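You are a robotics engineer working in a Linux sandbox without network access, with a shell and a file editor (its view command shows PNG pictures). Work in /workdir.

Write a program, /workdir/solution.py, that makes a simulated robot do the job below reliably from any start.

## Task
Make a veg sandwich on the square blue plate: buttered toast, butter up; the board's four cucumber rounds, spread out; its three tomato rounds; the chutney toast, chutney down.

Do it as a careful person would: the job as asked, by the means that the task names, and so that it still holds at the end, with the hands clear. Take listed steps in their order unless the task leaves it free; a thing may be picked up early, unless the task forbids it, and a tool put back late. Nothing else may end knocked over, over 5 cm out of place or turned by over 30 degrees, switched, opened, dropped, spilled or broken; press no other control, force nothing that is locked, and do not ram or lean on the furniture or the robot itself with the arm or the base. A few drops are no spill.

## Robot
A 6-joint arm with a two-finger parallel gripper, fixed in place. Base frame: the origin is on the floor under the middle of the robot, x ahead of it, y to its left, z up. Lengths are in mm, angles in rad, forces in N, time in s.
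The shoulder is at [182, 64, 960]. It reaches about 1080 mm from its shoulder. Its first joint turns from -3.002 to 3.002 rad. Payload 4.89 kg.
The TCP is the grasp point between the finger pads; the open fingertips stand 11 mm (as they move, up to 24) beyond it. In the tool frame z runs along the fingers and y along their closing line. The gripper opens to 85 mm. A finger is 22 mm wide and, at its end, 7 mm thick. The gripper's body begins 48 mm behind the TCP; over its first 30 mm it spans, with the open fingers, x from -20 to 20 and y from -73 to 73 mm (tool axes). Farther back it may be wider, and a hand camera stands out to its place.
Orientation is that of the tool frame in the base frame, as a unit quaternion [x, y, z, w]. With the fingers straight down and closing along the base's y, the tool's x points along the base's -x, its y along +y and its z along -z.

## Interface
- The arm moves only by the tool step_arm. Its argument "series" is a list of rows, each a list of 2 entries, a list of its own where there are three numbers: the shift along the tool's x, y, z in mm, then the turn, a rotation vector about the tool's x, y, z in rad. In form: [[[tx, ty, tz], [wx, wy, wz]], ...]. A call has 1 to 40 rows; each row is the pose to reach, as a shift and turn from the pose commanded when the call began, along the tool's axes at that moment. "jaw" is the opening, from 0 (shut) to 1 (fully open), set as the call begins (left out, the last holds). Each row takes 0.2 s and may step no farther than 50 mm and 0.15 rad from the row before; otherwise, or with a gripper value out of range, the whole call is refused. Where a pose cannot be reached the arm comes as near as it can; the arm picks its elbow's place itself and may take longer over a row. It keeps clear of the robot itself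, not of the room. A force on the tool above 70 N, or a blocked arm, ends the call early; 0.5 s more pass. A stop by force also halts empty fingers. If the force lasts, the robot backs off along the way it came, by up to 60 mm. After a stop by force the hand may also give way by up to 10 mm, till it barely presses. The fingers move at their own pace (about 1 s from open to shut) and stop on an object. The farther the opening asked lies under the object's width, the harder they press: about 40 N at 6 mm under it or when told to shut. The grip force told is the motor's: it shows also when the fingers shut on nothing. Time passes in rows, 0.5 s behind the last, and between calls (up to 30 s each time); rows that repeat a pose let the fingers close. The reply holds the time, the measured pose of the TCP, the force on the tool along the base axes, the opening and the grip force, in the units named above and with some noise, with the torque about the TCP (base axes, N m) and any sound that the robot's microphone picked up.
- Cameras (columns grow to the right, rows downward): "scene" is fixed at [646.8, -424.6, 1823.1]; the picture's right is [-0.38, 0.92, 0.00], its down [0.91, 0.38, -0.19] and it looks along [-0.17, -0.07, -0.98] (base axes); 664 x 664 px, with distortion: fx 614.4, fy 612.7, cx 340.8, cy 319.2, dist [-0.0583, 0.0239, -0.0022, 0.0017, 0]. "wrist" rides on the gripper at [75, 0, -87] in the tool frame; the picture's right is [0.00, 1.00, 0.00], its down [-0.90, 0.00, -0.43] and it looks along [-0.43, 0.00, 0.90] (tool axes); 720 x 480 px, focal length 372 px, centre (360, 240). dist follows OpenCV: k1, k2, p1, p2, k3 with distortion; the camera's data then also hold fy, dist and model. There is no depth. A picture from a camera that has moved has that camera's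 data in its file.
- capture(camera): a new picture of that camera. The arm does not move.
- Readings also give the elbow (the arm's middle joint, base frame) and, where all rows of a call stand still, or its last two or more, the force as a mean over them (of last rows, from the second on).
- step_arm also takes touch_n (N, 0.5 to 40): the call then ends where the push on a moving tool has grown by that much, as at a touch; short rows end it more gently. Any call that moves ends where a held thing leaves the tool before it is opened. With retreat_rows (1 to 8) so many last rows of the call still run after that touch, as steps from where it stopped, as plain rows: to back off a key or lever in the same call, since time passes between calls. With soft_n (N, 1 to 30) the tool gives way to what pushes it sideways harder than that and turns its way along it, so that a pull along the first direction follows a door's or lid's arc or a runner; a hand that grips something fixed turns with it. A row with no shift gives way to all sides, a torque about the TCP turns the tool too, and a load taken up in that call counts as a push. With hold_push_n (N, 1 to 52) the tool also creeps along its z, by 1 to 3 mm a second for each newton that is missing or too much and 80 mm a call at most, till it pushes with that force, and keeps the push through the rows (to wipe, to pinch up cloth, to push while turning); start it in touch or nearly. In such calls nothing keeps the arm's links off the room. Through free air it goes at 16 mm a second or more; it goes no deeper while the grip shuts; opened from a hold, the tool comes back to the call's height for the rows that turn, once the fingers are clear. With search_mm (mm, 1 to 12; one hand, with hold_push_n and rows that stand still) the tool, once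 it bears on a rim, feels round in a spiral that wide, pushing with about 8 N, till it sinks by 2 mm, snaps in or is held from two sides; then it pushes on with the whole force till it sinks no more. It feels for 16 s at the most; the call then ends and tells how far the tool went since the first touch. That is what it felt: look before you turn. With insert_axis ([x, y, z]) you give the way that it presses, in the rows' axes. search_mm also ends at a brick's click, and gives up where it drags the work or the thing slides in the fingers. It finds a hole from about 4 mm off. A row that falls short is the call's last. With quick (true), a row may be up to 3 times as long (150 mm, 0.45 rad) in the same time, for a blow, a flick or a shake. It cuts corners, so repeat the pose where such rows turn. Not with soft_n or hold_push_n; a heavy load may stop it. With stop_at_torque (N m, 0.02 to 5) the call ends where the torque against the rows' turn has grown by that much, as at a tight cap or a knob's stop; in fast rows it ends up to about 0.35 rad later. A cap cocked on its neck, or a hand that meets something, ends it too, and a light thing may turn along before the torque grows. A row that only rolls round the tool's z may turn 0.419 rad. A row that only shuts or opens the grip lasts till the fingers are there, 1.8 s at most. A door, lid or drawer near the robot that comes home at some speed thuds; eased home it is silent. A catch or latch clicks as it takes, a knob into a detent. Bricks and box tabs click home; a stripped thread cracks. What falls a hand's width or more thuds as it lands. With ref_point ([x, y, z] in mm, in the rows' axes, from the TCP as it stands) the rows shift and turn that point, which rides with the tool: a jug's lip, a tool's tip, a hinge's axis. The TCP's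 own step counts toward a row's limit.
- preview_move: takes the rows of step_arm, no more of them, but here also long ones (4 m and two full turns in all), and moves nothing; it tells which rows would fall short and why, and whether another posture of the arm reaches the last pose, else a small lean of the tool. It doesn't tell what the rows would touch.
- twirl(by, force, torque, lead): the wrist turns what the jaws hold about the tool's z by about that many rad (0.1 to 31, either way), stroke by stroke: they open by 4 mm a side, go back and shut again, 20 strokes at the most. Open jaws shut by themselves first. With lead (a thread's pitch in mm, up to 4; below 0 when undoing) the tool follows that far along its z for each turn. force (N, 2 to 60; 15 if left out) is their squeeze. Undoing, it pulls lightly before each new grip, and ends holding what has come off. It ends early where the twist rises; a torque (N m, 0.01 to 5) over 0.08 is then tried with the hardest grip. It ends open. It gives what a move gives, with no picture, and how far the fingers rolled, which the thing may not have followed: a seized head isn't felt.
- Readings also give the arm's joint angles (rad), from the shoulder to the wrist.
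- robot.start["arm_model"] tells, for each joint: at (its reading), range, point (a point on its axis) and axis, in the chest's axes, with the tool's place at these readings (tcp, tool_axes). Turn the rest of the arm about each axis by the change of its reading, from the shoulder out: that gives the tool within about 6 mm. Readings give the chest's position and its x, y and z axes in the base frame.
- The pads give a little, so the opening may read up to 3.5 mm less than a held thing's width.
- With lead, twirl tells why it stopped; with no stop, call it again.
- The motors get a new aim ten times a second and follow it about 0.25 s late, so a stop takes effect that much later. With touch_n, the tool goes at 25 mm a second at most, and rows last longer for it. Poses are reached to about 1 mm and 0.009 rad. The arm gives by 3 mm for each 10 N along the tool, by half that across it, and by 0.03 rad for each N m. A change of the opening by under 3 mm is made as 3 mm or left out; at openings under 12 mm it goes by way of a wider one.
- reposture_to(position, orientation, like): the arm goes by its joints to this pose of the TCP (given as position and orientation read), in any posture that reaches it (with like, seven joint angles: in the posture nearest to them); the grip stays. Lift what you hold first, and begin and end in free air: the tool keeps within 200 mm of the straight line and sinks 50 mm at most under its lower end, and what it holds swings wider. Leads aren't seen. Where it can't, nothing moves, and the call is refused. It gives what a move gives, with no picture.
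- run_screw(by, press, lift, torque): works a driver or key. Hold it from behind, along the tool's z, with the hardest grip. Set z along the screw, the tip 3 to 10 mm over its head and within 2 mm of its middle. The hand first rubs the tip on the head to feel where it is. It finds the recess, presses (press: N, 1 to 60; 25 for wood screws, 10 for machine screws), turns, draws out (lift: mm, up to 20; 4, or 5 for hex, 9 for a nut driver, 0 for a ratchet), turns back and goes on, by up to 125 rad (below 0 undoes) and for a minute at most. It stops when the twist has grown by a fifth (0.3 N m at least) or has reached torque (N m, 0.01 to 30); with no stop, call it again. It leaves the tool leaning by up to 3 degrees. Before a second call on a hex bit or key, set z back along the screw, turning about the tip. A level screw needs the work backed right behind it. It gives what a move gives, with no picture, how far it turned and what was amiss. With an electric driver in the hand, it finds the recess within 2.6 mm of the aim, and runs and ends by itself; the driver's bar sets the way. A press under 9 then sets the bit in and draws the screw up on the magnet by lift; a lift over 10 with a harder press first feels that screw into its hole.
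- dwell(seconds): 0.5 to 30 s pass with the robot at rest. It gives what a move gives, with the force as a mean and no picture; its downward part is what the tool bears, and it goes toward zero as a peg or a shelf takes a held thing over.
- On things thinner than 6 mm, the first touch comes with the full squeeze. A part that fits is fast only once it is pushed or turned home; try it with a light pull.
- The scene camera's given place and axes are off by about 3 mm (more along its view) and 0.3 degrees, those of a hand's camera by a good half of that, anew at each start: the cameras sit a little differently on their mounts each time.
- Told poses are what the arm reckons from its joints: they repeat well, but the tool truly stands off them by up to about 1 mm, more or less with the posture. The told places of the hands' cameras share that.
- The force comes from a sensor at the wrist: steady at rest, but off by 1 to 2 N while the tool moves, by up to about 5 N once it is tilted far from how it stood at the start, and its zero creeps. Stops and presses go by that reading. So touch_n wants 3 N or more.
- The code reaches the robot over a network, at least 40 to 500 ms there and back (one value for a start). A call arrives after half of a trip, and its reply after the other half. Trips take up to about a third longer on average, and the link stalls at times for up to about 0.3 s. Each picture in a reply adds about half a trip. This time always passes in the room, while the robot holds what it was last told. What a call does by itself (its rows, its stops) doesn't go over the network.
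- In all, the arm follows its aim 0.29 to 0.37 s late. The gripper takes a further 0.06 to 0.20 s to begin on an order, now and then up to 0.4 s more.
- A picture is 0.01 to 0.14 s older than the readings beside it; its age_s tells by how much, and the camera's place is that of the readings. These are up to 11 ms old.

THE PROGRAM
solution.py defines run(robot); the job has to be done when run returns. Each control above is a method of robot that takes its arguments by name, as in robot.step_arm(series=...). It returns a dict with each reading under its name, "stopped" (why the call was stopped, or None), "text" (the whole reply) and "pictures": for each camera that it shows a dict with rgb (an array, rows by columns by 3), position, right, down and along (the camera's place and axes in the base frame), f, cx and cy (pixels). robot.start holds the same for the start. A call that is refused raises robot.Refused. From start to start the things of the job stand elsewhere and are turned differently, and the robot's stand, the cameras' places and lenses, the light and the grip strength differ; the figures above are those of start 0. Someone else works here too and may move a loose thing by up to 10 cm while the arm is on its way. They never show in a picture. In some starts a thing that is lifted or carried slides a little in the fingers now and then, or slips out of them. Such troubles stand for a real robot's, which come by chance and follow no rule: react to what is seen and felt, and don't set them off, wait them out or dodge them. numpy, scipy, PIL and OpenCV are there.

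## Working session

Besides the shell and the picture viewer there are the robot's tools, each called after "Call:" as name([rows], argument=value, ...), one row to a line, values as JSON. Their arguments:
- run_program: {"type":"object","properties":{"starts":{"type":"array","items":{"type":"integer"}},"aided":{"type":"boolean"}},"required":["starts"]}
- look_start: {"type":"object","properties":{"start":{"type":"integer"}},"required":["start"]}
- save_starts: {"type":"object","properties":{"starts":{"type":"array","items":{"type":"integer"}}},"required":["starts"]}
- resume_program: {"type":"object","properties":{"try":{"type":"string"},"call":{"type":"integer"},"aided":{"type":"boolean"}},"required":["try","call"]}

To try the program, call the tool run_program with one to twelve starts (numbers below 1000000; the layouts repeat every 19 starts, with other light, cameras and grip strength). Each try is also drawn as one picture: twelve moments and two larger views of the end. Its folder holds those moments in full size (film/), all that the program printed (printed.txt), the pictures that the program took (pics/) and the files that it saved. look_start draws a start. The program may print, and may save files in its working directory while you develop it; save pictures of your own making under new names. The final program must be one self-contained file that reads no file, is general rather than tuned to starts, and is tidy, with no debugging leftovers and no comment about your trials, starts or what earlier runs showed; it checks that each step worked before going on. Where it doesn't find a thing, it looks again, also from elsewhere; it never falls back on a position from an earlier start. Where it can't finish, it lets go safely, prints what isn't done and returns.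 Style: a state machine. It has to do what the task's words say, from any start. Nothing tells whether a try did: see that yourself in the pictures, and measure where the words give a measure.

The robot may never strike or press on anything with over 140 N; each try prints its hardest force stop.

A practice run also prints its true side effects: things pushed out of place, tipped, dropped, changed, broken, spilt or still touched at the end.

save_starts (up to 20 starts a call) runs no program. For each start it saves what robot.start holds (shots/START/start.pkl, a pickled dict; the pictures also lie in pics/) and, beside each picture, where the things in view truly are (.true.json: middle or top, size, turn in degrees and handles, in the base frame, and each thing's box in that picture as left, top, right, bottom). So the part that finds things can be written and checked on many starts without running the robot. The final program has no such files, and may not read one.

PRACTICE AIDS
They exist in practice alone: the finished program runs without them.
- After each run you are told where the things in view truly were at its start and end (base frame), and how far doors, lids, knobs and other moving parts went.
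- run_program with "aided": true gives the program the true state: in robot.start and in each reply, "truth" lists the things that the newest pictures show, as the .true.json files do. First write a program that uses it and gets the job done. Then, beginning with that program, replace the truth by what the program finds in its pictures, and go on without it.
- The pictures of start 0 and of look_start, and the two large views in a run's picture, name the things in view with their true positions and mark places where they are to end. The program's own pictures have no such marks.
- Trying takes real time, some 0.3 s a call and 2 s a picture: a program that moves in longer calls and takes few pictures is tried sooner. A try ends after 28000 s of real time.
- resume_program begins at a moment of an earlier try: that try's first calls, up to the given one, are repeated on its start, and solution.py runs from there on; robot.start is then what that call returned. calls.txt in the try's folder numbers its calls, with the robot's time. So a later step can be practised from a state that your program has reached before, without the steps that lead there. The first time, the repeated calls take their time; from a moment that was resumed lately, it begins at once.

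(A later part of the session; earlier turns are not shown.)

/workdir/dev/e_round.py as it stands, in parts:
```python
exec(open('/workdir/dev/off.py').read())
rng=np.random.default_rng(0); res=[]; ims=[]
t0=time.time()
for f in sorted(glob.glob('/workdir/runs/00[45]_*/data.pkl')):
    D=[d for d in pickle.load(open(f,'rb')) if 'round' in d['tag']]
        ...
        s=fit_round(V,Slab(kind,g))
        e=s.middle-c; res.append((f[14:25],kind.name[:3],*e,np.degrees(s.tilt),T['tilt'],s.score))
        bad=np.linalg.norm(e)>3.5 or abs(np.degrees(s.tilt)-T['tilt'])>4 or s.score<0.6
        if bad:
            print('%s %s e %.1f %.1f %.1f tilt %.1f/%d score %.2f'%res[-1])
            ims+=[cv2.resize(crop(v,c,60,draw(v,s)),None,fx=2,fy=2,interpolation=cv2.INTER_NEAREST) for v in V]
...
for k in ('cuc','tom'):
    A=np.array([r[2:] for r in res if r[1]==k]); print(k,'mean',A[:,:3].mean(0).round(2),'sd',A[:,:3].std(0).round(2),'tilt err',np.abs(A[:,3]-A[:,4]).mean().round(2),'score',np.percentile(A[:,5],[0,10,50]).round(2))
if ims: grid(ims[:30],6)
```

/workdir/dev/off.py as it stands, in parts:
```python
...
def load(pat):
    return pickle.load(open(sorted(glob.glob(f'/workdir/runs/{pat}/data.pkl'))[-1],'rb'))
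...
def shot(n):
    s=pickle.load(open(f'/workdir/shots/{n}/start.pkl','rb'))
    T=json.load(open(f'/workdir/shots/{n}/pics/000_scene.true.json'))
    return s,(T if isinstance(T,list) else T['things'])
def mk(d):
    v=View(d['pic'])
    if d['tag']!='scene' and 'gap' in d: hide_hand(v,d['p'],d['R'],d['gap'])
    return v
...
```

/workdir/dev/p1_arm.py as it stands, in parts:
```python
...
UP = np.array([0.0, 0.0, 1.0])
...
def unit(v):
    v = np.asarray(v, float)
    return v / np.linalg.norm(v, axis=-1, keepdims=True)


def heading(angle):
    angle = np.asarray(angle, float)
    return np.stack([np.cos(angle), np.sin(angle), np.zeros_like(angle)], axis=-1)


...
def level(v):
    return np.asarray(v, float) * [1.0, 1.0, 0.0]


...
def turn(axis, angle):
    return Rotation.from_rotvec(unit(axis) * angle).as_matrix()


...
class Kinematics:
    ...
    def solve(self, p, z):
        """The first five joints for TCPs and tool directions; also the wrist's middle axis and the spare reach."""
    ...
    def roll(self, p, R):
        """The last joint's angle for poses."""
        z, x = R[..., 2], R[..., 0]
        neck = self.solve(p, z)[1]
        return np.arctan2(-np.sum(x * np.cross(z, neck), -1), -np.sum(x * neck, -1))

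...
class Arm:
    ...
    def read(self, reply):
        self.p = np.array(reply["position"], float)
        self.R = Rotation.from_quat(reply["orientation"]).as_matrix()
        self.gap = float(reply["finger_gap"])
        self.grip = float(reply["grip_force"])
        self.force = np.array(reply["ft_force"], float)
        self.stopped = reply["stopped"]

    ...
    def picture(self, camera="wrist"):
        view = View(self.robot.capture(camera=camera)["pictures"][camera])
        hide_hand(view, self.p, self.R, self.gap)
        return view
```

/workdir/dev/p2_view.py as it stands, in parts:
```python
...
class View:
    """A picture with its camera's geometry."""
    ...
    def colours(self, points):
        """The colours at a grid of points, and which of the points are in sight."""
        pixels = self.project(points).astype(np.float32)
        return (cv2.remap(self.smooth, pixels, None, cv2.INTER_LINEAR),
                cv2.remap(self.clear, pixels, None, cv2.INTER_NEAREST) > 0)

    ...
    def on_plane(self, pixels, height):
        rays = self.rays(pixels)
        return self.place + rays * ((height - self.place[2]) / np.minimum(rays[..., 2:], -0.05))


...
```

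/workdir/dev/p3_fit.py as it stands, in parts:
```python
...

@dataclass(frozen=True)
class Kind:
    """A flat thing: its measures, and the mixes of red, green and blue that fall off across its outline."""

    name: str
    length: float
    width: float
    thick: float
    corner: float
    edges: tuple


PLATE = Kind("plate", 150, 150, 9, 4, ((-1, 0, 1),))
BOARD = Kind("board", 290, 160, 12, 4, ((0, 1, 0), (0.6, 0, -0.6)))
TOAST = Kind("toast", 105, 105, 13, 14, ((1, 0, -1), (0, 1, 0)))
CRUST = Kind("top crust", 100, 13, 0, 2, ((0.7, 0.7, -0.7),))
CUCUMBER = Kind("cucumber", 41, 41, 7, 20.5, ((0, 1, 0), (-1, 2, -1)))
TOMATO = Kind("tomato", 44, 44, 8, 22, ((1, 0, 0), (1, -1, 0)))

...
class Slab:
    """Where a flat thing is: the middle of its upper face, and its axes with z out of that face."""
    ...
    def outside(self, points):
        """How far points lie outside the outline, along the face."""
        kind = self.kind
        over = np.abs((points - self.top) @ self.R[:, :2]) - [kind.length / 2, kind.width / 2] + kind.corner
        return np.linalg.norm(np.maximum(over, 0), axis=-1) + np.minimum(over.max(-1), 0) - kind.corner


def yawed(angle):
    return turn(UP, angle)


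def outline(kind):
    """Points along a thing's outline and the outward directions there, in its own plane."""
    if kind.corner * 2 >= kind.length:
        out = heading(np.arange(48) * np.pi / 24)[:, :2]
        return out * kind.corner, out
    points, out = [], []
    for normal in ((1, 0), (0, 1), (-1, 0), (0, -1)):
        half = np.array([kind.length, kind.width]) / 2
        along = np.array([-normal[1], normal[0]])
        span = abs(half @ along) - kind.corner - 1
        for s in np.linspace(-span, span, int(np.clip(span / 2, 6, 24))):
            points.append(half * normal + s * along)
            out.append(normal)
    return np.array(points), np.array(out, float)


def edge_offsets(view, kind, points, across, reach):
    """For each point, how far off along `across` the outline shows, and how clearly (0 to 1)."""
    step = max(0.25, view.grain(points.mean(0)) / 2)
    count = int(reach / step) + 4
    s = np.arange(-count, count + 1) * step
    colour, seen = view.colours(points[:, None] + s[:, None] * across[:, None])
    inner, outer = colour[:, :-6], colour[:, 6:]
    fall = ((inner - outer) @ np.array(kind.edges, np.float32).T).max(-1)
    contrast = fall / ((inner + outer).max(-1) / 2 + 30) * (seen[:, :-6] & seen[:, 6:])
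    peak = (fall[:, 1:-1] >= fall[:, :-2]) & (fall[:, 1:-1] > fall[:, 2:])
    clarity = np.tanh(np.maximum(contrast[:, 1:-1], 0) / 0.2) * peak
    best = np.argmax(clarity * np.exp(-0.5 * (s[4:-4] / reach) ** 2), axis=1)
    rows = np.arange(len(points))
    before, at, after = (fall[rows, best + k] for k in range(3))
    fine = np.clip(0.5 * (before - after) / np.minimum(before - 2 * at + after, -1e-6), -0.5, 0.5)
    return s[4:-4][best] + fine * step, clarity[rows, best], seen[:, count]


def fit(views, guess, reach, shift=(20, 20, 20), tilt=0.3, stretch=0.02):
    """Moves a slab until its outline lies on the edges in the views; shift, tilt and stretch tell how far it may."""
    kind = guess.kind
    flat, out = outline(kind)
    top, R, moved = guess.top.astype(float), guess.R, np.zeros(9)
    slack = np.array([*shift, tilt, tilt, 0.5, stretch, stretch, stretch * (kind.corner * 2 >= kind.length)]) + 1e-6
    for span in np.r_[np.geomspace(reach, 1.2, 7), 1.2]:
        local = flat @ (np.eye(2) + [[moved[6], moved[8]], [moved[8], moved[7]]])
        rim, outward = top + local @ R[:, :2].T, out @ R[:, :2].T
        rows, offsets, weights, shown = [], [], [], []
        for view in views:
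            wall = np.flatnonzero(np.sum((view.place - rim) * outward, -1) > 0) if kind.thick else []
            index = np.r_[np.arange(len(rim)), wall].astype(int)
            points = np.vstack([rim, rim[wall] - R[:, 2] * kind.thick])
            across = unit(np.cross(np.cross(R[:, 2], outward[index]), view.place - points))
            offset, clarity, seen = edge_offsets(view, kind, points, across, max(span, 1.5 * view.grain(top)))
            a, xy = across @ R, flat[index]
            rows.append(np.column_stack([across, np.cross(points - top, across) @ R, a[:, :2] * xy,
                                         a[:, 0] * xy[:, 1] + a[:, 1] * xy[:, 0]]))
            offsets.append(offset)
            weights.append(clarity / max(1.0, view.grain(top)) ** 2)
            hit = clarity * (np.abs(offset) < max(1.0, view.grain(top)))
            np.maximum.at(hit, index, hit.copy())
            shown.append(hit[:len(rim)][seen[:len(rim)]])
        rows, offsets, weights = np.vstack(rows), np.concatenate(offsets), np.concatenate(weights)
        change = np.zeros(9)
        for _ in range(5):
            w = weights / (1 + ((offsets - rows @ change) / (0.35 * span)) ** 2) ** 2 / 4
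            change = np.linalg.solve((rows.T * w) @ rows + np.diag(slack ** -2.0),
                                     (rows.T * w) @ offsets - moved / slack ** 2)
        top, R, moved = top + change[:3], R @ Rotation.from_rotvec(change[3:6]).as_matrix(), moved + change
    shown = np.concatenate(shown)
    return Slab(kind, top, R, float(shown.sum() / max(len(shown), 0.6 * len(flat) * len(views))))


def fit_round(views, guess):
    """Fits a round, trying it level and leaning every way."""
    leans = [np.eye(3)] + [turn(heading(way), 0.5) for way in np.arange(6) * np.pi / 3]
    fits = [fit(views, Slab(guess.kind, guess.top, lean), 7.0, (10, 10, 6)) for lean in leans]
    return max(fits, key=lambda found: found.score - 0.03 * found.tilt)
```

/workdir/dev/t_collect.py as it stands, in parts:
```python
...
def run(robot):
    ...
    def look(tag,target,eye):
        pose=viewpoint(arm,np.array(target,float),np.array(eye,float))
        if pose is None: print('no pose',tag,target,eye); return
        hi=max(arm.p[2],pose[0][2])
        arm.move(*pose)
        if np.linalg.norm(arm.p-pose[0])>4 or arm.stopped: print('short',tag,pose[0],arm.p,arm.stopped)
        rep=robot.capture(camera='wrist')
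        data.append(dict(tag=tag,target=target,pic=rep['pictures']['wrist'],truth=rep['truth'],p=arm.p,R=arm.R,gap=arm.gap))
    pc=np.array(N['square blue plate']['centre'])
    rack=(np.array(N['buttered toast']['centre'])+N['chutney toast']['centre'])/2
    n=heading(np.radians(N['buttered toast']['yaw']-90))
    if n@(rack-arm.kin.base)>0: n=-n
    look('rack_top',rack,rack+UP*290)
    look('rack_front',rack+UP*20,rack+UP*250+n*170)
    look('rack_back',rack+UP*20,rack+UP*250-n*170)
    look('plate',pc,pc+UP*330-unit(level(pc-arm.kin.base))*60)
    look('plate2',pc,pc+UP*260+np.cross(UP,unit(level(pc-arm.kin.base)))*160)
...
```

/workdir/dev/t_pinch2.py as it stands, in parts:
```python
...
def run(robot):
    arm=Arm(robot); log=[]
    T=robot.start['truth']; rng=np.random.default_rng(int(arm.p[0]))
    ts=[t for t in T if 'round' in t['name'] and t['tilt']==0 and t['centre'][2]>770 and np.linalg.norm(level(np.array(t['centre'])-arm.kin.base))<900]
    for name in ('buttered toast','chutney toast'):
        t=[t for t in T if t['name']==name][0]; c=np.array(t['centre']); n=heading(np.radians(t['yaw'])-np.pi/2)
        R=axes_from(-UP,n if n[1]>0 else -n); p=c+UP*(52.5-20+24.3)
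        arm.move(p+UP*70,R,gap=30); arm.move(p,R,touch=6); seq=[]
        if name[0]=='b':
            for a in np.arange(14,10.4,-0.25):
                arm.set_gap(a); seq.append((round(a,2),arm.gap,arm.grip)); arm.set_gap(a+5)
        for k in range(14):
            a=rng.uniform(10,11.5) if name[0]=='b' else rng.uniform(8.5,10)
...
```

View /tmp/m.png

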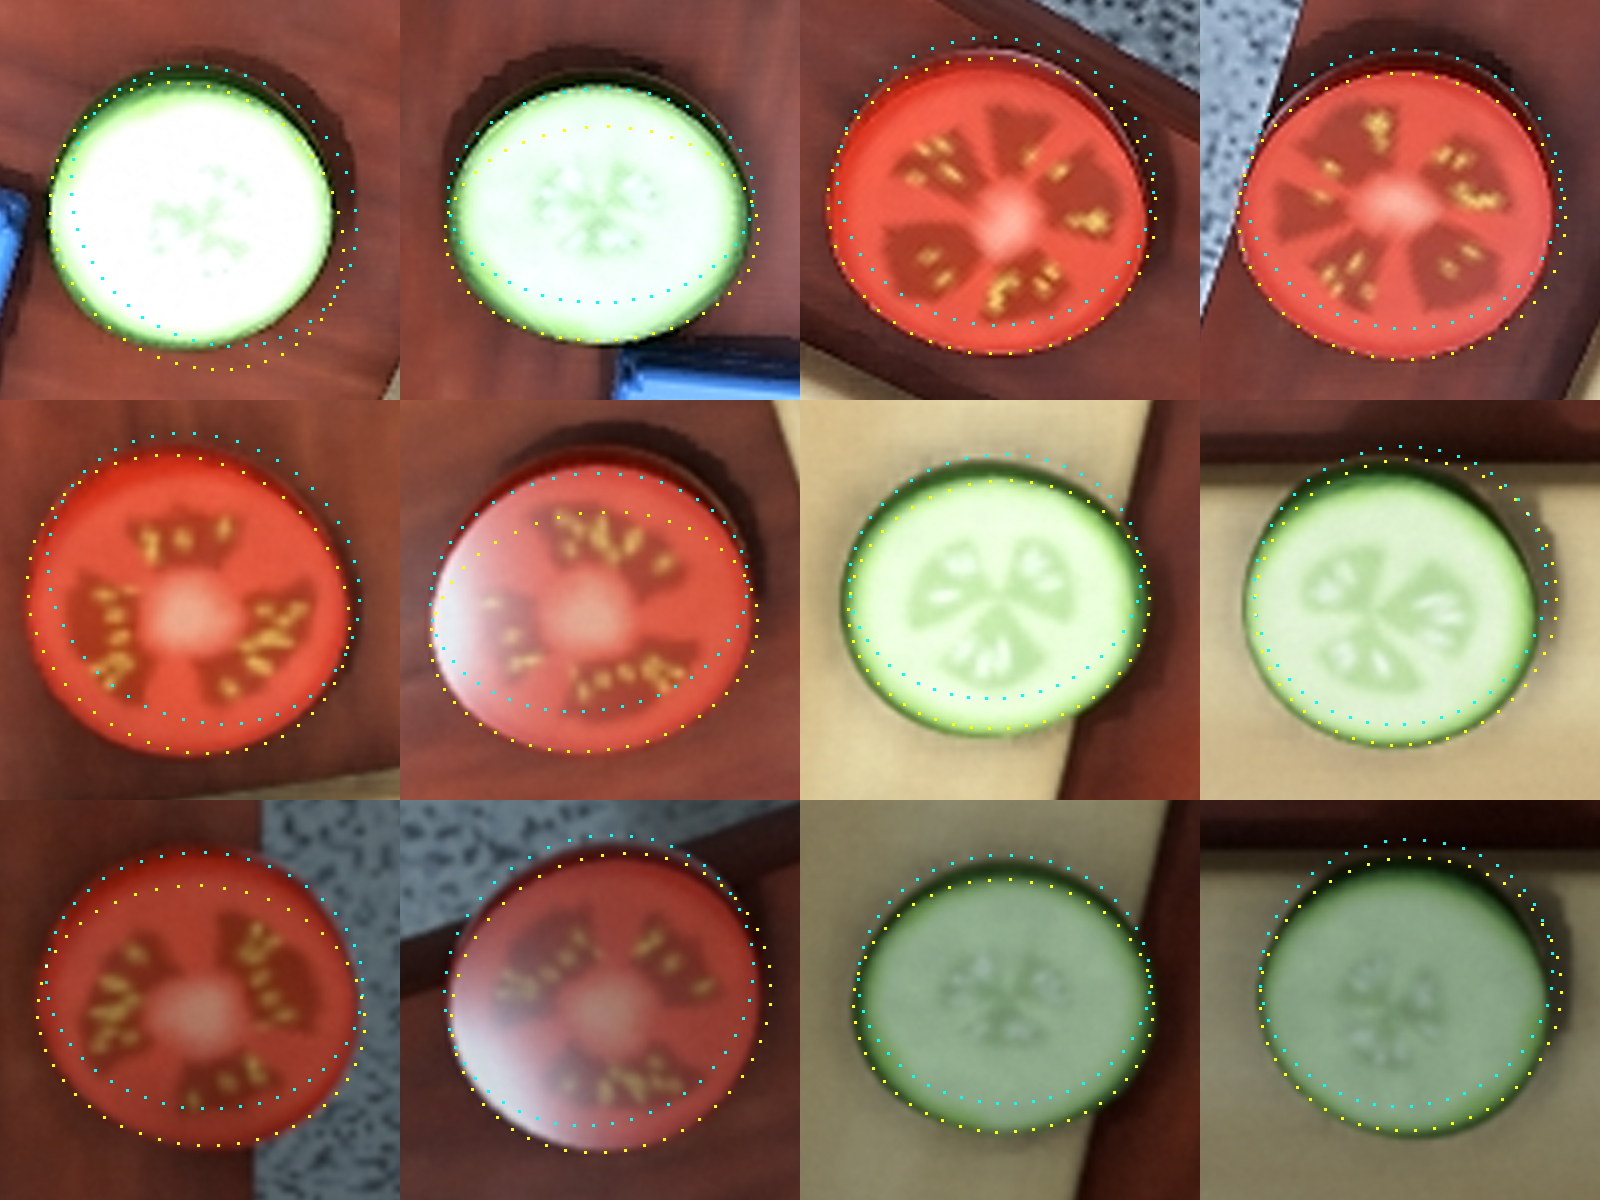

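```bash
cd /workdir && python3 - <<'EOF'
s=open('dev/p3_fit.py').read()
s=s.replace('''    corner: float
    edges: tuple
''','''    corner: float
    edges: tuple
    bevel: float = 0.0
    walled: bool = True
''')
s=s.replace('''CRUST = Kind("top crust", 100, 13, 0, 2, ((0.7, 0.7, -0.7),))
CUCUMBER = Kind("cucumber", 41, 41, 7, 20.5, ((0, 1, 0), (-1, 2, -1)))
TOMATO = Kind("tomato", 44, 44, 8, 22, ((1, 0, 0), (1, -1, 0)))''','''CRUST = Kind("top crust", 100, 13, 0, 2, ((0.7, 0.7, -0.7),), walled=False)
CUCUMBER = Kind("cucumber", 41, 41, 7, 20.5, ((0.3, 0.7, 0),), bevel=1.3, walled=False)
TOMATO = Kind("tomato", 44, 44, 8, 22, ((1, 0, 0), (1, -1, 0)), bevel=0.0, walled=False)''')
s=s.replace('''        return out * kind.corner, out''','''        return out * (kind.corner - kind.bevel), out''')
s=s.replace('''if kind.thick else []''','''if kind.walled else []''')
s=s.replace('''    best = np.argmax(clarity * np.exp(-0.5 * (s[4:-4] / reach) ** 2), axis=1)''','''    best = np.argmax(clarity * fall[:, 1:-1] * np.exp(-(s[4:-4] / reach) ** 2), axis=1)''')
open('dev/p3_fit.py','w').write(s)
EOF
python3 dev/e_round.py | tail -32
```

```text
004_start4/ tom e 0.4 -1.2 -3.1 tilt 11.1/0 score 0.93
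004_start8/ cuc e -0.7 -0.0 -4.7 tilt 1.0/0 score 0.95
004_start8/ tom e -0.9 -0.3 -2.9 tilt 4.3/0 score 0.83
004_start8/ tom e -0.7 -0.4 -5.3 tilt 5.3/0 score 0.84
004_start8/ tom e -1.3 -0.8 -4.8 tilt 7.1/0 score 0.91
005_start19 tom e 0.0 -0.8 -2.8 tilt 5.1/0 score 0.89
005_start19 tom e 0.7 0.4 -3.2 tilt 15.0/26 score 0.86
005_start22 tom e -2.4 -1.5 1.5 tilt 17.1/0 score 0.67
005_start22 cuc e -0.7 -0.8 0.3 tilt 8.7/0 score 0.77
005_start22 cuc e -0.9 -1.8 -1.6 tilt 5.8/0 score 0.75
005_start22 cuc e 0.4 -1.4 -0.4 tilt 6.4/0 score 0.72
005_start30 tom e -2.3 -1.5 -3.9 tilt 5.3/13 score 0.83
005_start30 cuc e -4.6 -2.6 7.3 tilt 8.4/0 score 0.59
005_start30 cuc e -0.9 -1.0 -3.7 tilt 7.6/0 score 0.70
005_start30 tom e -1.7 1.8 0.8 tilt 2.6/0 score 0.59
005_start30 cuc e -1.2 -1.6 -5.2 tilt 12.9/0 score 0.66
005_start30 tom e -0.7 -2.1 -4.0 tilt 3.2/0 score 0.72
005_start34 cuc e 0.4 0.0 0.7 tilt 6.2/0 score 1.00
005_start34 tom e 0.5 -0.0 -2.2 tilt 5.9/0 score 0.89
005_start34 tom e 0.3 0.7 -2.9 tilt 6.5/0 score 0.86
005_start35 tom e -1.2 0.8 2.1 tilt 11.8/0 score 0.74
005_start35 cuc e 0.4 0.8 -2.9 tilt 9.0/0 score 0.85
005_start35 tom e 0.5 -0.7 -3.5 tilt 6.0/0 score 0.87
005_start36 cuc e -0.4 -0.7 2.1 tilt 9.9/15 score 0.99
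005_start36 cuc e 0.6 -0.2 1.7 tilt 4.9/0 score 0.96
005_start36 cuc e 0.5 -0.8 0.9 tilt 4.0/0 score 0.85
005_start36 tom e -0.4 -0.6 1.4 tilt 4.3/0 score 0.84
005_start36 tom e 0.4 -0.4 -1.0 tilt 15.8/0 score 0.80
005_start36 cuc e 0.9 -0.1 1.8 tilt 5.5/0 score 0.96
76 4.459441661834717
cuc mean [-0.13 -0.46 -0.28] sd [1.03 0.77 2.21] tilt err 4.05 score [0.42 0.68 0.92]
tom mean [ 0.01 -0.53 -2.06] sd [1.3  1.01 1.78] tilt err 7.4 score [0.59 0.73 0.83]
```

```bash
cd /workdir && python3 - <<'EOF'
s=open('dev/p3_fit.py').read()
s=s[:s.index('def fit_round')]
s+='''def match_faces(views, guess):
    """Lifts and tilts a round's face until its seed pattern is the same in two views; also tells how alike."""
    steps = np.arange(-20, 20.1, 0.5)
    plane = np.stack(np.meshgrid(steps, steps), -1)
    inside = np.linalg.norm(plane, axis=-1) < guess.kind.corner - RIM
    mask = inside.astype(np.float32)
    sight = unit(sum(unit(view.place - guess.top) for view in views))
    aside = unit(np.cross(sight, views[1].place - views[0].place))

    def pose(x):
        return guess.top + sight * x[0], guess.R @ Rotation.from_rotvec([x[1] / 20, x[2] / 20, 0]).as_matrix()

    def pattern(view, points, blur):
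        green = view.colours(points)[0][..., 1] * mask
        near, far = (cv2.GaussianBlur(green, (0, 0), size)[inside] / cv2.GaussianBlur(mask, (0, 0), size)[inside]
                     for size in (blur, 2.5 * blur))
        return unit(near - far + 1e-6)

    def misfit(x, blur):
        top, R = pose(x)
        points = top + plane @ R[:, :2].T
        return pattern(views[0], points + aside * x[3], blur) - pattern(views[1], points - aside * x[3], blur)

    x = np.zeros(4)
    for blur in (4.0, 1.5):
        for _ in range(6):
            error = misfit(x, blur)
            slope = np.column_stack([(misfit(x + step, blur) - misfit(x - step, blur)) / 0.6 for step in 0.3 * np.eye(4)])
            x -= np.clip(np.linalg.solve(slope.T @ slope + 1e-4 * np.eye(4), slope.T @ error), -3, 3)
    return Slab(guess.kind, *pose(x), 1 - np.sum(misfit(x, 1.5) ** 2) / 2)


RIM = 3


def fit_round(views, guess):
    """Fits a round: its outline roughly, its face's plane by the seed pattern, then its outline in that plane."""
    leans = [np.eye(3)] + [turn(heading(way), 0.5) for way in np.arange(6) * np.pi / 3]
    fits = [fit(views, Slab(guess.kind, guess.top, lean), 7.0, (10, 10, 6)) for lean in leans]
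    rough = max(fits, key=lambda found: found.score - 0.03 * found.tilt)
    face = max((match_faces(pair, rough) for pair in itertools.combinations(views, 2)), key=lambda found: found.score)
    found = fit(views, face, 3.0, (5, 5, 0), tilt=0)
    found.ncc = face.score
    return found
'''
s=s.replace('''    top, R, moved = guess.top.astype(float), guess.R, np.zeros(9)''','''    top, R, moved = guess.top.astype(float), guess.R, np.zeros(9)''')
s=s.replace('rows.append(np.column_stack([across, np.cross','rows.append(np.column_stack([a, np.cross').replace('top, R, moved = top + change[:3], R @','top, R, moved = top + R @ change[:3], R @')
open('dev/p3_fit.py','w').write(s)
s=open('dev/e_round.py').read()
s=s.replace("T['tilt'],s.score))","T['tilt'],s.score,s.ncc))").replace("score %.2f'%res","score %.2f ncc %.2f'%res").replace("[0,10,50]).round(2))","[0,10,50]).round(2),'ncc',np.percentile(A[:,6],[0,10,50]).round(2))").replace("rng=np","RIM=float(sys.argv[1]) if len(sys.argv)>1 else 3\nrng=np")
open('dev/e_round.py','w').write(s)
EOF
python3 dev/e_round.py 3 | tail -32; python3 dev/e_round.py 1.5 | tail -3;  python3 dev/e_round.py 5 | tail -3
```

```text
004_start1/ cuc e 0.2 -0.2 3.8 tilt 0.1/0 score 0.81 ncc 1.00
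004_start1/ tom e -2.3 4.6 3.1 tilt 26.4/28 score 0.19 ncc 0.77
004_start13 tom e 1.7 0.6 0.7 tilt 0.4/0 score 0.58 ncc 0.95
004_start13 tom e 1.6 0.7 2.4 tilt 34.6/33 score 0.48 ncc 0.94
004_start14 tom e -1.7 -2.2 1.7 tilt 0.4/0 score 0.57 ncc 1.00
004_start4/ cuc e -1.1 0.4 5.6 tilt 52.2/0 score 0.32 ncc 0.72
004_start8/ tom e -0.8 -0.3 -3.4 tilt 0.2/0 score 0.85 ncc 1.00
004_start8/ tom e -1.8 -0.3 -3.0 tilt 0.2/0 score 0.80 ncc 0.99
004_start8/ cuc e -0.0 -0.1 -3.5 tilt 36.6/36 score 0.92 ncc 0.96
005_start19 cuc e -0.4 -0.3 -1.2 tilt 14.0/5 score 0.76 ncc 0.69
005_start19 tom e -6.1 5.1 3.4 tilt 26.2/26 score 0.38 ncc 0.92
005_start22 cuc e -0.8 -1.2 -1.4 tilt 27.4/32 score 0.64 ncc 0.91
005_start30 tom e -2.0 -0.7 -3.3 tilt 13.0/13 score 0.59 ncc 0.99
005_start30 cuc e -4.0 -4.6 6.9 tilt 42.1/0 score 0.16 ncc 0.29
005_start30 cuc e -0.6 -1.5 -3.4 tilt 0.5/0 score 0.65 ncc 0.97
005_start30 tom e -0.5 -1.3 -4.0 tilt 0.4/0 score 0.68 ncc 1.00
005_start30 cuc e 0.2 -2.3 -3.9 tilt 0.7/0 score 0.61 ncc 0.97
005_start30 tom e -0.9 -2.1 -3.4 tilt 0.3/0 score 0.71 ncc 1.00
005_start30 cuc e -1.6 0.5 -3.2 tilt 23.8/24 score 0.61 ncc 0.97
005_start36 cuc e 1.0 -0.1 3.5 tilt 0.1/0 score 0.68 ncc 1.00
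005_start36 tom e -1.6 -0.2 3.4 tilt 0.1/0 score 0.84 ncc 1.00
76 14.196657180786133
cuc mean [-0.14 -0.45  0.47] sd [0.93 0.92 2.43] tilt err 3.02 score [0.16 0.64 0.84] ncc [0.29 0.85 0.99]
tom mean [-0.9  -0.08  0.17] sd [1.36 1.5  2.18] tilt err 0.4 score [0.19 0.57 0.72] ncc [0.77 0.93 1.  ]
76 13.140300035476685
cuc mean [-0.08 -0.36  0.31] sd [0.72 0.67 2.28] tilt err 1.6 score [0.33 0.64 0.84] ncc [0.64 0.97 0.99]
tom mean [-0.82 -0.12  0.04] sd [1.36 1.27 2.11] tilt err 1.28 score [0.39 0.58 0.71] ncc [0.58 0.84 0.98]
76 12.9951012134552
cuc mean [-0.16 -0.45  0.49] sd [0.97 0.85 2.42] tilt err 3.55 score [0.21 0.61 0.84] ncc [0.03 0.78 0.98]
tom mean [-1.01 -0.02  0.27] sd [1.75 1.68 2.23] tilt err 1.06 score [0.34 0.5  0.71] ncc [0.52 0.92 1.  ]
```

```bash
cd /workdir
python3 - <<'EOF'
s=open('dev/p3_fit.py').read()
s=s.replace('''    bevel: float = 0.0
    walled: bool = True
''','''    wall: float = 0.0
    bevel: float = 0.0
''')
a=s.index('PLATE = Kind'); b=s.index('@dataclass\nclass Slab')
s=s[:a]+'''PLATE = Kind("plate", 150, 150, 9, 4, ((-1, 0, 1),), wall=8)
BOARD = Kind("board", 290, 160, 12, 4, ((0, 1, 0), (0.6, 0, -0.6)), wall=11)
TOAST = Kind("toast", 105, 105, 13, 14, ((1, 0, -1), (0, 1, 0)), wall=11)
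CRUST = Kind("top crust", 100, 13, 0, 2, ((0.7, 0.7, -0.7),))
CUCUMBER = Kind("cucumber", 41, 41, 7, 20.5, ((0.3, 0.7, 0),), bevel=1.3)
TOMATO = Kind("tomato", 44, 44, 8, 22, ((1, 0, 0), (1, -1, 0)), wall=6, bevel=0.5)


'''+s[b:]
s=s.replace('''    for span in np.r_[np.geomspace(reach, 1.2, 7), 1.2]:''','''    for span in np.r_[np.geomspace(reach, 1.2, 7), 1.2]:''')
s=s.replace("if kind.walled else []","if kind.wall else []").replace("rim[wall] - R[:, 2] * kind.thick","rim[wall] - R[:, 2] * kind.wall")
s=s.replace("< guess.kind.corner - RIM","< 19").replace("RIM = 3\n\n\n","")
open('dev/p3_fit.py','w').write(s)
EOF
python3 dev/e_round.py | tail -22
cat > dev/p4_find.py <<'EOF'
# ------------------------------------------------------------ finding things

def ramp(value, low, high):
    return np.clip((value - low) / (high - low), 0, 1)


def ratios(colour):
    """The logarithms of red over green and of green over blue."""
    red, green, blue = np.moveaxis(np.log(colour + 10.0), -1, 0)
    return red - green, green - blue


def plate_blue(colour):
    warm, yellow = ratios(colour)
    return ramp(-warm - yellow, 0.3, 0.5) * ramp(-yellow, 0.15, 0.28)


def pale_wood(colour):
    warm, yellow = ratios(colour)
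    return ramp(warm, -0.03, 0.04) * ramp(-warm, -0.38, -0.28) * ramp(yellow, 0.08, 0.18) * ramp(-yellow, -0.7, -0.55)


def table_brown(colour):
    warm, yellow = ratios(colour)
    return ramp(warm, 0.25, 0.35) * ramp(-yellow, -0.7, -0.55)


def crust_orange(colour):
    warm, yellow = ratios(colour)
    return ramp(warm, 0.15, 0.28) * ramp(-warm, -0.8, -0.6) * ramp(yellow, 0.35, 0.55) * colour[..., 1]


def cucumber_green(colour):
    warm, yellow = ratios(colour)
    return ramp(-warm, -0.02, 0.1) * ramp(yellow, 0.05, 0.2) * ramp(-yellow, -0.9, -0.65)


def tomato_red(colour):
    return np.maximum(colour[..., 0] - 0.75 * colour[..., 1], 0) * ramp(ratios(colour)[0], 0.2, 0.4)


class Chart:
    """A square of the room seen from above, as a grid of cells."""

    def __init__(self, middle, reach, cell):
        self.cell = cell
        steps = np.arange(-reach, reach + cell / 2, cell)
        self.points = level(middle) + np.stack([*np.meshgrid(steps, steps), np.zeros((len(steps),) * 2)], -1)

    def index(self, points):
        cells = np.round((np.asarray(points)[..., :2] - self.points[0, 0, :2]) / self.cell).astype(int)
        cells = np.clip(cells, 0, len(self.points) - 1)
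        return cells[..., 1], cells[..., 0]

    def paint(self, views, height, measure):
        """The mean over the views of a colour measure in a level plane, and how many views see each cell."""
        total, count = np.zeros((2, *self.points.shape[:2]), np.float32)
        for view in views:
            colour, seen = view.colours(self.points + UP * height)
            total += measure(colour) * seen
            count += seen
        return total / np.maximum(count, 1), count

    def stencil(self, slab, inner, outer):
        """A kernel that averages the cells between two distances from a slab's outline."""
        reach = np.ceil((np.hypot(slab.kind.length, slab.kind.width) / 2 + max(outer, 0)) / self.cell) * self.cell
        distance = slab.outside(Chart(slab.top, reach, self.cell).points)
        kernel = ((distance > inner) & (distance <= outer)).astype(np.float32)
        return kernel / kernel.sum()

    def peaks(self, score, apart, least):
        """The cells of the best scores, best first."""
        highest = ndimage.maximum_filter(score, size=int(2 * apart / self.cell) + 1)
        found = []
        for cell in sorted(zip(*np.nonzero((score == highest) & (score > least))), key=lambda cell: -score[cell]):
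            if all(np.hypot(*np.subtract(cell, other)) * self.cell > apart for other in found):
                found.append(cell)
        return found


def find_boxes(views, kind, measure, middle, reach, height, least=0.3):
    """Level slabs that stand out from their surroundings by a colour measure, best first."""
    chart = Chart(middle, reach, 2.5 if kind.width < 50 else 4.0)
    image = chart.paint(views, height, measure)[0]
    image = image / max(1.0, np.percentile(image, 99.8))
    yaws = np.arange(0, np.pi / 2 if kind.length == kind.width else np.pi, np.pi / 30)
    band = -15 if kind is PLATE else -np.inf
    scores = []
    for yaw in yaws:
        slab = Slab(kind, np.zeros(3), yawed(yaw))
        inside, around = (cv2.filter2D(image, -1, chart.stencil(slab, *edges), borderType=cv2.BORDER_CONSTANT)
                          for edges in ((band, 0), (2, 14)))
        scores.append(inside - around)
    best, score = np.argmax(scores, 0), np.max(scores, 0)
    return [Slab(kind, chart.points[cell] + UP * height, yawed(yaws[best[cell]]), float(score[cell]))
            for cell in chart.peaks(score, 35, least)]


def find_rounds(views, kind, middle, reach, height):
    """Places that look like a round in at least one view, likeliest first."""
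    chart = Chart(middle, reach, 2.0)
    measure = tomato_red if kind is TOMATO else cucumber_green
    ring = np.round(heading(np.arange(12) * np.pi / 6)[:, :2] * (kind.corner + 8) / chart.cell).astype(int)
    disc = chart.stencil(Slab(kind, np.zeros(3)), -np.inf, -5)
    scores = []
    for view in views:
        image, seen = chart.paint([view], height, measure)
        inside, soft = cv2.filter2D(image, -1, disc), cv2.GaussianBlur(image, (0, 0), 1.2)
        around = np.sort([np.roll(soft, tuple(step), (0, 1)) for step in ring], axis=0)[-3]
        contrast = (inside - around) / (inside + around + 20) * 2.5 if kind is TOMATO else inside - around
        whole = cv2.erode(seen, np.ones((23, 23))) > 0
        scores.append(np.where(whole, np.minimum(ndimage.maximum_filter(contrast, 3), 1), np.nan))
    scores = np.ma.masked_invalid(scores)
    score = ((scores.max(0) + scores.mean(0)) / 2).filled(0)
    score = cv2.GaussianBlur(score.astype(np.float32), (0, 0), 1.0)
    return [Slab(kind, chart.points[cell] + UP * height, score=float(score[cell])) for cell in chart.peaks(score, 25, 0.12)]


def sight_plate(view):
    """The plate in one picture with nothing known of the room; its size in the picture gives its height."""
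    labels, count = ndimage.label(ndimage.binary_closing(plate_blue(view.smooth) * view.clear > 0.5, iterations=2))
    found = []
    for label in 1 + np.flatnonzero(np.bincount(labels.ravel(), minlength=count + 1)[1:] > 1200):
        hull = cv2.convexHull(np.argwhere(labels == label)[:, ::-1].astype(np.float32))[:, 0]
        corners = view.on_plane(hull, view.place[2] - 1000) - view.place
        (x, y), sides, angle = cv2.minAreaRect(corners[:, :2].astype(np.float32))
        if max(sides) < 1.15 * min(sides):
            top = view.place + np.array([x, y, -1000]) * PLATE.length / np.mean(sides)
            found.append(fit([view], Slab(PLATE, top, yawed(np.radians(angle))), 6.0, tilt=0, stretch=0))
    return max((plate for plate in found if plate.score > 0.6), key=lambda plate: plate.score, default=None)
EOF
cat > dev/e_scene.py <<'EOF'
exec(open('/workdir/dev/off.py').read())
ims=[]
for n in list(range(19))+list(range(100,120)):
    s,T=shot(n); v=View(s['pictures']['scene']); t0=time.time()
    P=[t for t in T if 'blue plate' in t['name']]; o=f'{n}: '
    p=sight_plate(v)
    if P: pc=np.array(P[0]['centre'])
    if p is None: print(o,'NO PLATE',bool(P)); continue
    if P: o+='plate %s %.2f'%(np.round(p.middle-pc).astype(int),p.score)
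    else: pc=p.middle
    B=find_boxes([v],BOARD,pale_wood,pc,520,772)
    b=fit([v],B[0],8,(20,20,0),tilt=0,stretch=0) if B else None
    o+=' board '+' '.join('%.2f'%x.score for x in B[:2])+(' fit %.2f'%b.score if b else '')
    C=find_boxes([v],CRUST,crust_orange,pc,340,869,0.15)
    TT=[np.array(t['centre']) for t in T if t['name'] in('buttered toast','chutney toast')]
    o+=' crust '+' '.join('%.2f%s'%(x.score,'*' if any(np.linalg.norm(level(x.top-c))<12 for c in TT) else '') for x in C[:4])
    for kind in (CUCUMBER,TOMATO):
        R=[np.array(t['centre']) for t in T if t['name']==kind.name+' round' and abs(t['centre'][1]-pc[1])<220]
        F=find_rounds([v],kind,(b.top+pc)/2,420,774)
        F=[x for x in F if min(b.outside(x.top),p.outside(x.top))<200]
        o+=f' | {kind.name[0]}{len(R)} '+' '.join('%.2f%s'%(x.score,'*' if any(np.linalg.norm(level(x.top-c))<10 for c in R) else '') for x in F[:len(R)+2])
    print(o.replace('0.','.'))
print(time.time()-t0)
EOF
python3 dev/e_scene.py
```

```text
004_start1/ cuc e 0.2 -0.2 3.7 tilt 0.2/0 score 0.83 ncc 1.00
004_start4/ cuc e -1.0 0.3 6.3 tilt 49.5/0 score 0.33 ncc 0.64
004_start8/ tom e -1.3 -0.1 -3.4 tilt 0.2/0 score 0.93 ncc 1.00
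004_start8/ cuc e 0.0 -0.1 -3.6 tilt 36.5/36 score 0.92 ncc 0.99
005_start30 tom e -1.5 -1.3 -3.4 tilt 13.0/13 score 0.77 ncc 0.99
005_start30 cuc e -0.5 -1.3 -2.9 tilt 2.0/0 score 0.58 ncc 0.99
005_start30 cuc e -0.7 -1.5 -3.4 tilt 0.4/0 score 0.64 ncc 0.99
005_start30 tom e -0.8 -1.9 -3.9 tilt 0.3/0 score 0.69 ncc 1.00
005_start30 cuc e 0.2 -2.3 -3.9 tilt 0.2/0 score 0.61 ncc 0.99
005_start30 tom e -1.6 -1.1 -3.3 tilt 0.3/0 score 0.74 ncc 1.00
005_start30 cuc e -1.6 0.6 -3.2 tilt 23.9/24 score 0.61 ncc 0.99
005_start35 tom e 0.6 -0.3 0.6 tilt 21.5/0 score 0.54 ncc 0.50
005_start36 cuc e 1.0 -0.1 3.5 tilt 0.1/0 score 0.67 ncc 1.00
005_start36 tom e -1.2 -0.5 3.4 tilt 0.1/0 score 0.85 ncc 1.00
76 13.547700643539429
cuc mean [-0.08 -0.36  0.31] sd [0.72 0.67 2.28] tilt err 1.6 score [0.33 0.64 0.84] ncc [0.64 0.97 0.99]
tom mean [-0.33 -0.48  0.06] sd [0.8  0.77 2.05] tilt err 0.93 score [0.54 0.75 0.85] ncc [0.5  0.93 1.  ]
0: plate [4 6 2] .92 board .88 fit .84 crust .87* .79* .20 | c4 .99* .97* .96* .95* .45 .32 | t3 1.00* 1.00 1.00 1.00 .99
1: plate [ 8 -4 -9] .92 board .85 fit .45 crust .85 .80 .20 .18 | c4 .97 .96 .92 .83 .45 .32 | t3 1.00* 1.00 1.00* 1.00 1.00
2: plate [ 3 -4  3] .96 board .80 fit .86 crust .78* .65 | c4 .96* .92* .91* .78* .43 .26 | t3 .98 .87* .82* .81* .72
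3: plate [ 2  2 -2] .92 board .75 fit .67 crust .79* .74* | c4 .93* .92* .90* .64* .44 .30 | t3 1.00* 1.00 1.00 1.00 .98*
4: plate [ 2 -3  7] .99 board .92 fit .88 crust .81* .80* .23 | c4 1.00* 1.00* .99* .47* .40 .29 | t3 1.00 .89 .88 .80 .79
5: plate [-4 -1  9] 1.00 board .86 fit .88 crust .83* .77* | c4 .86* .83* .83* .81* .63 .16 | t3 1.00* 1.00 .78 .74 .73
6: plate [-6 -8  7] .92 board .87 fit .61 crust .84* .84* | c4 1.00* 1.00* 1.00* 1.00* .52 .16 | t3 1.00 1.00* 1.00 1.00 .81
7: plate [-2  4  8] .94 board .85 fit .95 crust .78 .73* .20 | c4 1.00* 1.00* .99* .98* .48 | t3 1.00* 1.00 1.00 .99* .96
8: plate [-1  4 15] .97 board .89 fit .91 crust .92* .83* .21 | c4 1.00* 1.00* 1.00* .89* .60 .53 | t3 1.00* 1.00 1.00 .99* .96
9: plate [-2 -4  0] 1.00 board .85 fit .88 crust .87* .78* | c4 .89* .89* .87* .85* .43 .32 | t3 1.00* 1.00 .97* .93 .84
10: plate [2 0 0] .98 board .82 .44 fit .68 crust .74* .71* | c4 .80* .78* .77* .69* .34 .25 | t3 1.00* 1.00 1.00* 1.00 1.00*
11: plate [-1 -1  7] .96 board .88 .39 fit .93 crust .73* .70* | c4 .96* .93* .88* .82* .44 .26 | t3 1.00* 1.00 .78* .62* .55
12: plate [0 5 5] .99 board .80 fit .97 crust .78* .72* | c4 1.00* .97* .96* .52 .29* .22 | t3 1.00* 1.00 1.00* 1.00* .43
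13: plate [-1  2  4] 1.00 board .83 fit .92 crust .95* .56* | c4 .87* .78* .74* .63* .45 .27 | t3 1.00* 1.00 .99 .99 .92
14: plate [ 4 -1  8] .96 board .83 fit .80 crust .75* .70* .31 | c3 1.00* .86* .80* .41 | t3 1.00* 1.00 1.00* 1.00 .94
15: plate [ 2 -8 -2] .96 board .86 fit .87 crust .90* .80* | c4 .80* .80 .78 .67* .55 .24 | t3 1.00 1.00 1.00 .99 .92*
16: plate [ 7 -1 -1] 1.00 board .87 fit .83 crust .74* .71 | c4 1.00* 1.00* .99* .98* .44 .31 | t3 1.00* 1.00 .92 .74* .69
17: plate [-3 -3  4] .97 board .82 fit .85 crust .87* .76* | c4 1.00* 1.00* .99* .99* .45 .26 | t3 1.00 1.00* 1.00 .96 .91*
18: plate [  6 -10  13] 1.00 board .84 .35 fit .92 crust .82* .72* | c4 1.00 .99 .99 .94* .50 .24 | t3 1.00 1.00* 1.00 1.00 .82
100: plate [ 4 -6  5] 1.00 board .86 .37 fit .90 crust .77* .72* .18 | c4 .40 .37 .31 .24 .21 | t3 1.00* 1.00 1.00 .93 .93
101: plate [ 4 -5  7] .95 board .86 fit .87 crust .81* .79* | c4 .90 .83* .83* .82* .44 .33 | t3 1.00 1.00* 1.00 1.00 .82*
102: plate [ 7 -1  5] .94 board .88 fit .96 crust .80* .79* .18 | c4 .99* .99* .98* .96* .41 .35 | t3 1.00* 1.00 1.00 .97 .97
103: plate [ 0  1 11] 1.00 board .85 fit .93 crust .71* .71* | c4 .97* .93* .92* .82* .44 .28 | t3 1.00* 1.00 1.00 .94 .87*
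104: plate [-6  4 -1] 1.00 board .84 fit .60 crust .82* .81* | c4 .79* .76* .73 .72 .53 .18 | t3 1.00* 1.00 .99 .97 .95
105: plate [ 1 -1  3] .98 board .82 .47 fit .87 crust .81* .71* | c4 .73* .71* .69* .65* .40 | t3 1.00* 1.00 1.00* 1.00* 1.00
106: plate [ -2 -10   1] .97 board .89 fit .94 crust .77* .70* | c4 1.00 .99 .99* .98* .49 .21 | t3 1.00* 1.00 1.00 .96 .78*
107: plate [-8 -3 -1] .99 board .81 fit .59 crust .77* .59* | c4 .97 .90 .90* .78 .58 .23 | t3 1.00* 1.00* 1.00* .83 .49
108: plate [-10  -6   1] 1.00 board .86 fit .92 crust .78 .71 .22 | c4 .99* .99 .96 .94 .41 .39 | t3 1.00* 1.00 .97 .96 .86
109: plate [-5  6 -1] 1.00 board .82 fit .68 crust .87* .69* | c4 .98* .97* .87* .52 .27 | t3 1.00* 1.00* 1.00 1.00 .97
110: plate [-2  3  1] .97 board .86 fit .88 crust .80* .80* | c4 1.00* 1.00* 1.00* 1.00* .50 .17 | t3 1.00* 1.00 1.00* 1.00 .99
111: plate [-4 -5  8] 1.00 board .87 fit .88 crust .80* .69* .19 | c4 .99* .91* .86* .81* .34 | t3 1.00* .87 .83* .75 .72
112: plate [ 1  7 -2] .97 board .80 fit .75 crust .78* .68* | c4 .85* .85* .79* .74* .43 .18 | t3 1.00 1.00 .98 .92 .91*
113: plate [6 9 9] .98 board .86 fit .73 crust .80 .76* | c4 .99* .98* .97* .92* .77 .75 | t3 1.00* 1.00 .99 .97 .61*
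114: plate [ 1 -4 -2] .95 board .86 fit .57 crust .70* .69* | c4 .99* .93* .93* .88* .37 .25 | t3 1.00* 1.00 .98 .93* .93
115: plate [ 1 -3  3] .93 board .77 fit .85 crust 1.00* .56* | c4 .93* .92* .92* .74* .45 .29 | t3 1.00* 1.00* 1.00 .97 .96
116: plate [-1  2  7] .97 board .87 fit .85 crust .92* .82* .16 | c4 .62* .61* .61* .55* .48 .31 | t3 1.00 1.00 .97 .86* .82*
117: plate [7 2 7] 1.00 board .80 fit .77 crust .75* .72* | c4 1.00* .99* .99* .93* .43 .31 | t3 1.00* 1.00 .97 .96 .94
118: plate [ 7 -4 26] .84 board .71 fit .87 crust 1.10 1.10* .88 .88* | c4 .62* .57* .54* .30 .26* .19 | t3 1.00 .88 .88 .79* .74
119: plate [ 1 -1 -4] 1.00 board .84 fit .49 crust .72* .70* | c4 .80* .80* .79* .76* .40 .26 | t3 1.00* 1.00 .88 .79 .75
0.600562572479248
```

```bash
cd /workdir && cat > /tmp/a.py <<'EOF'
exec(open('/workdir/dev/off.py').read())
def col(v,c,r,R=np.eye(3)):
    g=np.stack(np.meshgrid(np.linspace(-r,r,9),np.linspace(-r,r,9)),-1)@R[:,:2].T
    x,seen=v.colours(c+g); 
    return np.median(x[seen],0) if seen.mean()>0.9 else None
def line(tag,v,T,pc):
    o=tag
    for name,dz,r in (('pale wooden board',6,60),('cucumber round',3,11),('tomato round',4,12),('square blue plate',1,40)):
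        cs=[col(v,np.array(t['centre'])+UP*dz,r) for t in T if t['name']==name and abs(t['centre'][1]-pc[1])<220 and t['tilt']<6]
        cs=[c for c in cs if c is not None]
        if cs: c=np.median(cs,0); w,y=ratios(c); o+=' | %s %3d %5.2f %5.2f'%(name[:3],c.max(),w,y)
        else: o+=' | '+' '*19
    m=table_brown(v.smooth)>0.9; c=np.median(v.smooth[m],0); o+=' | tab %3d %5.2f %5.2f'%(c.max(),*ratios(c))
    print(o.replace(' 0.','  .').replace('-0.',' -.'))
for n in [0,2,5,10,13,100,104,105,113,116,118,119]:
    s,T=shot(n); v=View(s['pictures']['scene']); p=sight_plate(v); b=find_boxes([v],BOARD,pale_wood,p.top,520,772)[0]
    F=[dict(name=k.name+' round',centre=x.middle,tilt=0) for k in (CUCUMBER,) for x in find_rounds([v],k,b.top,220,774)[:3]]
    line('%3d'%n,v,[t for t in T if 'cuc' not in t['name'] and 'board' not in t['name']]+F+[dict(name='pale wooden board',centre=b.middle,tilt=0)],p.top)
for f in sorted(glob.glob('/workdir/runs/00[45]_*/data.pkl')):
    D=pickle.load(open(f,'rb')); T={(t['name'],round(t['centre'][0]/30)):t for d in D[:12] for t in d['truth']}.values()
    d=D[4]; line(f[23:25],mk(d),T,d['target'])
EOF
python3 /tmp/a.py
```

```text
  0 | pal 181   .13   .28 | cuc 210  -.10   .23 | tom 172   .83   .38 | squ 218  -.35  -.36 | tab 110   .65   .26
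  2 | pal 169   .03   .23 | cuc 197  -.18   .19 | tom 157   .80   .32 | squ 218  -.66  -.49 | tab 112   .55   .22
  5 | pal 184   .16   .31 | cuc 210  -.08   .27 | tom 172   .85   .45 | squ 203  -.57  -.40 | tab 124   .65   .31
 10 | pal 141   .10   .22 | cuc 170  -.15   .17 | tom 128   .84   .34 | squ 175  -.61  -.54 | tab  91   .59   .17
 13 | pal 209   .07   .22 | cuc 247  -.13   .17 | tom 195   .81   .34 | squ 254  -.53  -.40 | tab 132   .60   .20
100 | pal 241   .10   .27 | cuc 164  -.21   .76 | tom 222   .81   .34 | squ 254  -.60  -.33 | tab 158   .55   .22
104 | pal 156   .15   .31 | cuc 176  -.06   .24 | tom 149   .89   .38 | squ 173  -.50  -.45 | tab 104   .67   .28
105 | pal 153   .19   .34 | cuc 174  -.06   .27 | tom 140   .91   .43 | squ 161  -.50  -.44 | tab  93   .68   .29
113 | pal 187   .07   .26 | cuc 223  -.15   .21 | tom 185   .77   .33 | squ 236  -.46  -.39 | tab 113   .61   .24
116 | pal 164   .18   .26 | cuc 177  -.06   .24 | tom 149   .90   .39 | squ 182  -.39  -.43 | tab 100   .69   .25
118 | pal 154   .03   .16 | cuc 182  -.18   .13 | tom 135   .74   .28 | squ 231  -.44  -.46 | tab  91   .57   .14
119 | pal 171   .08   .22 | cuc 212  -.15   .17 | tom 155   .81   .30 | squ 227  -.57  -.50 | tab 110   .59   .20
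1/ | pal 220   .15   .24 | cuc 226  -.04   .09 | tom 212   .84   .35 | squ 254  -.24  -.17 | tab 136   .64   .21
13 |                     | cuc 254  -.02   .00 |                     | squ 254  -.57  -.37 | tab 149   .58   .14
14 | pal 186   .12   .28 | cuc 208  -.20  -.05 | tom 181   .89   .36 | squ 241  -.29  -.32 | tab 103   .62   .23
4/ | pal 200   .10   .29 | cuc 231  -.12   .21 |                     | squ 254  -.29  -.25 | tab 117   .62   .23
8/ | pal 139   .11   .28 | cuc 185  -.12   .19 | tom 122   .87   .40 | squ 195  -.29  -.32 | tab  85   .61   .23
19 | pal 195   .15   .27 | cuc 237  -.02   .11 | tom 187   .87   .37 | squ 236  -.20  -.23 | tab 123   .65   .23
22 |                     | cuc 253  -.11   .20 | tom 229   .76   .31 | squ 254  -.28  -.16 | tab 142   .63   .21
30 |                     | cuc 236  -.10   .17 |                     | squ 254  -.26  -.24 | tab 126   .62   .20
34 | pal 174   .13   .27 | cuc 208  -.10   .21 | tom 163   .88   .33 | squ 226  -.25  -.28 | tab 103   .64   .23
35 |                     |                     |                     | squ 194  -.35  -.34 | tab  81   .58   .20
36 |                     |                     |                     | squ 228  -.25  -.30 | tab 110   .66   .21
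```

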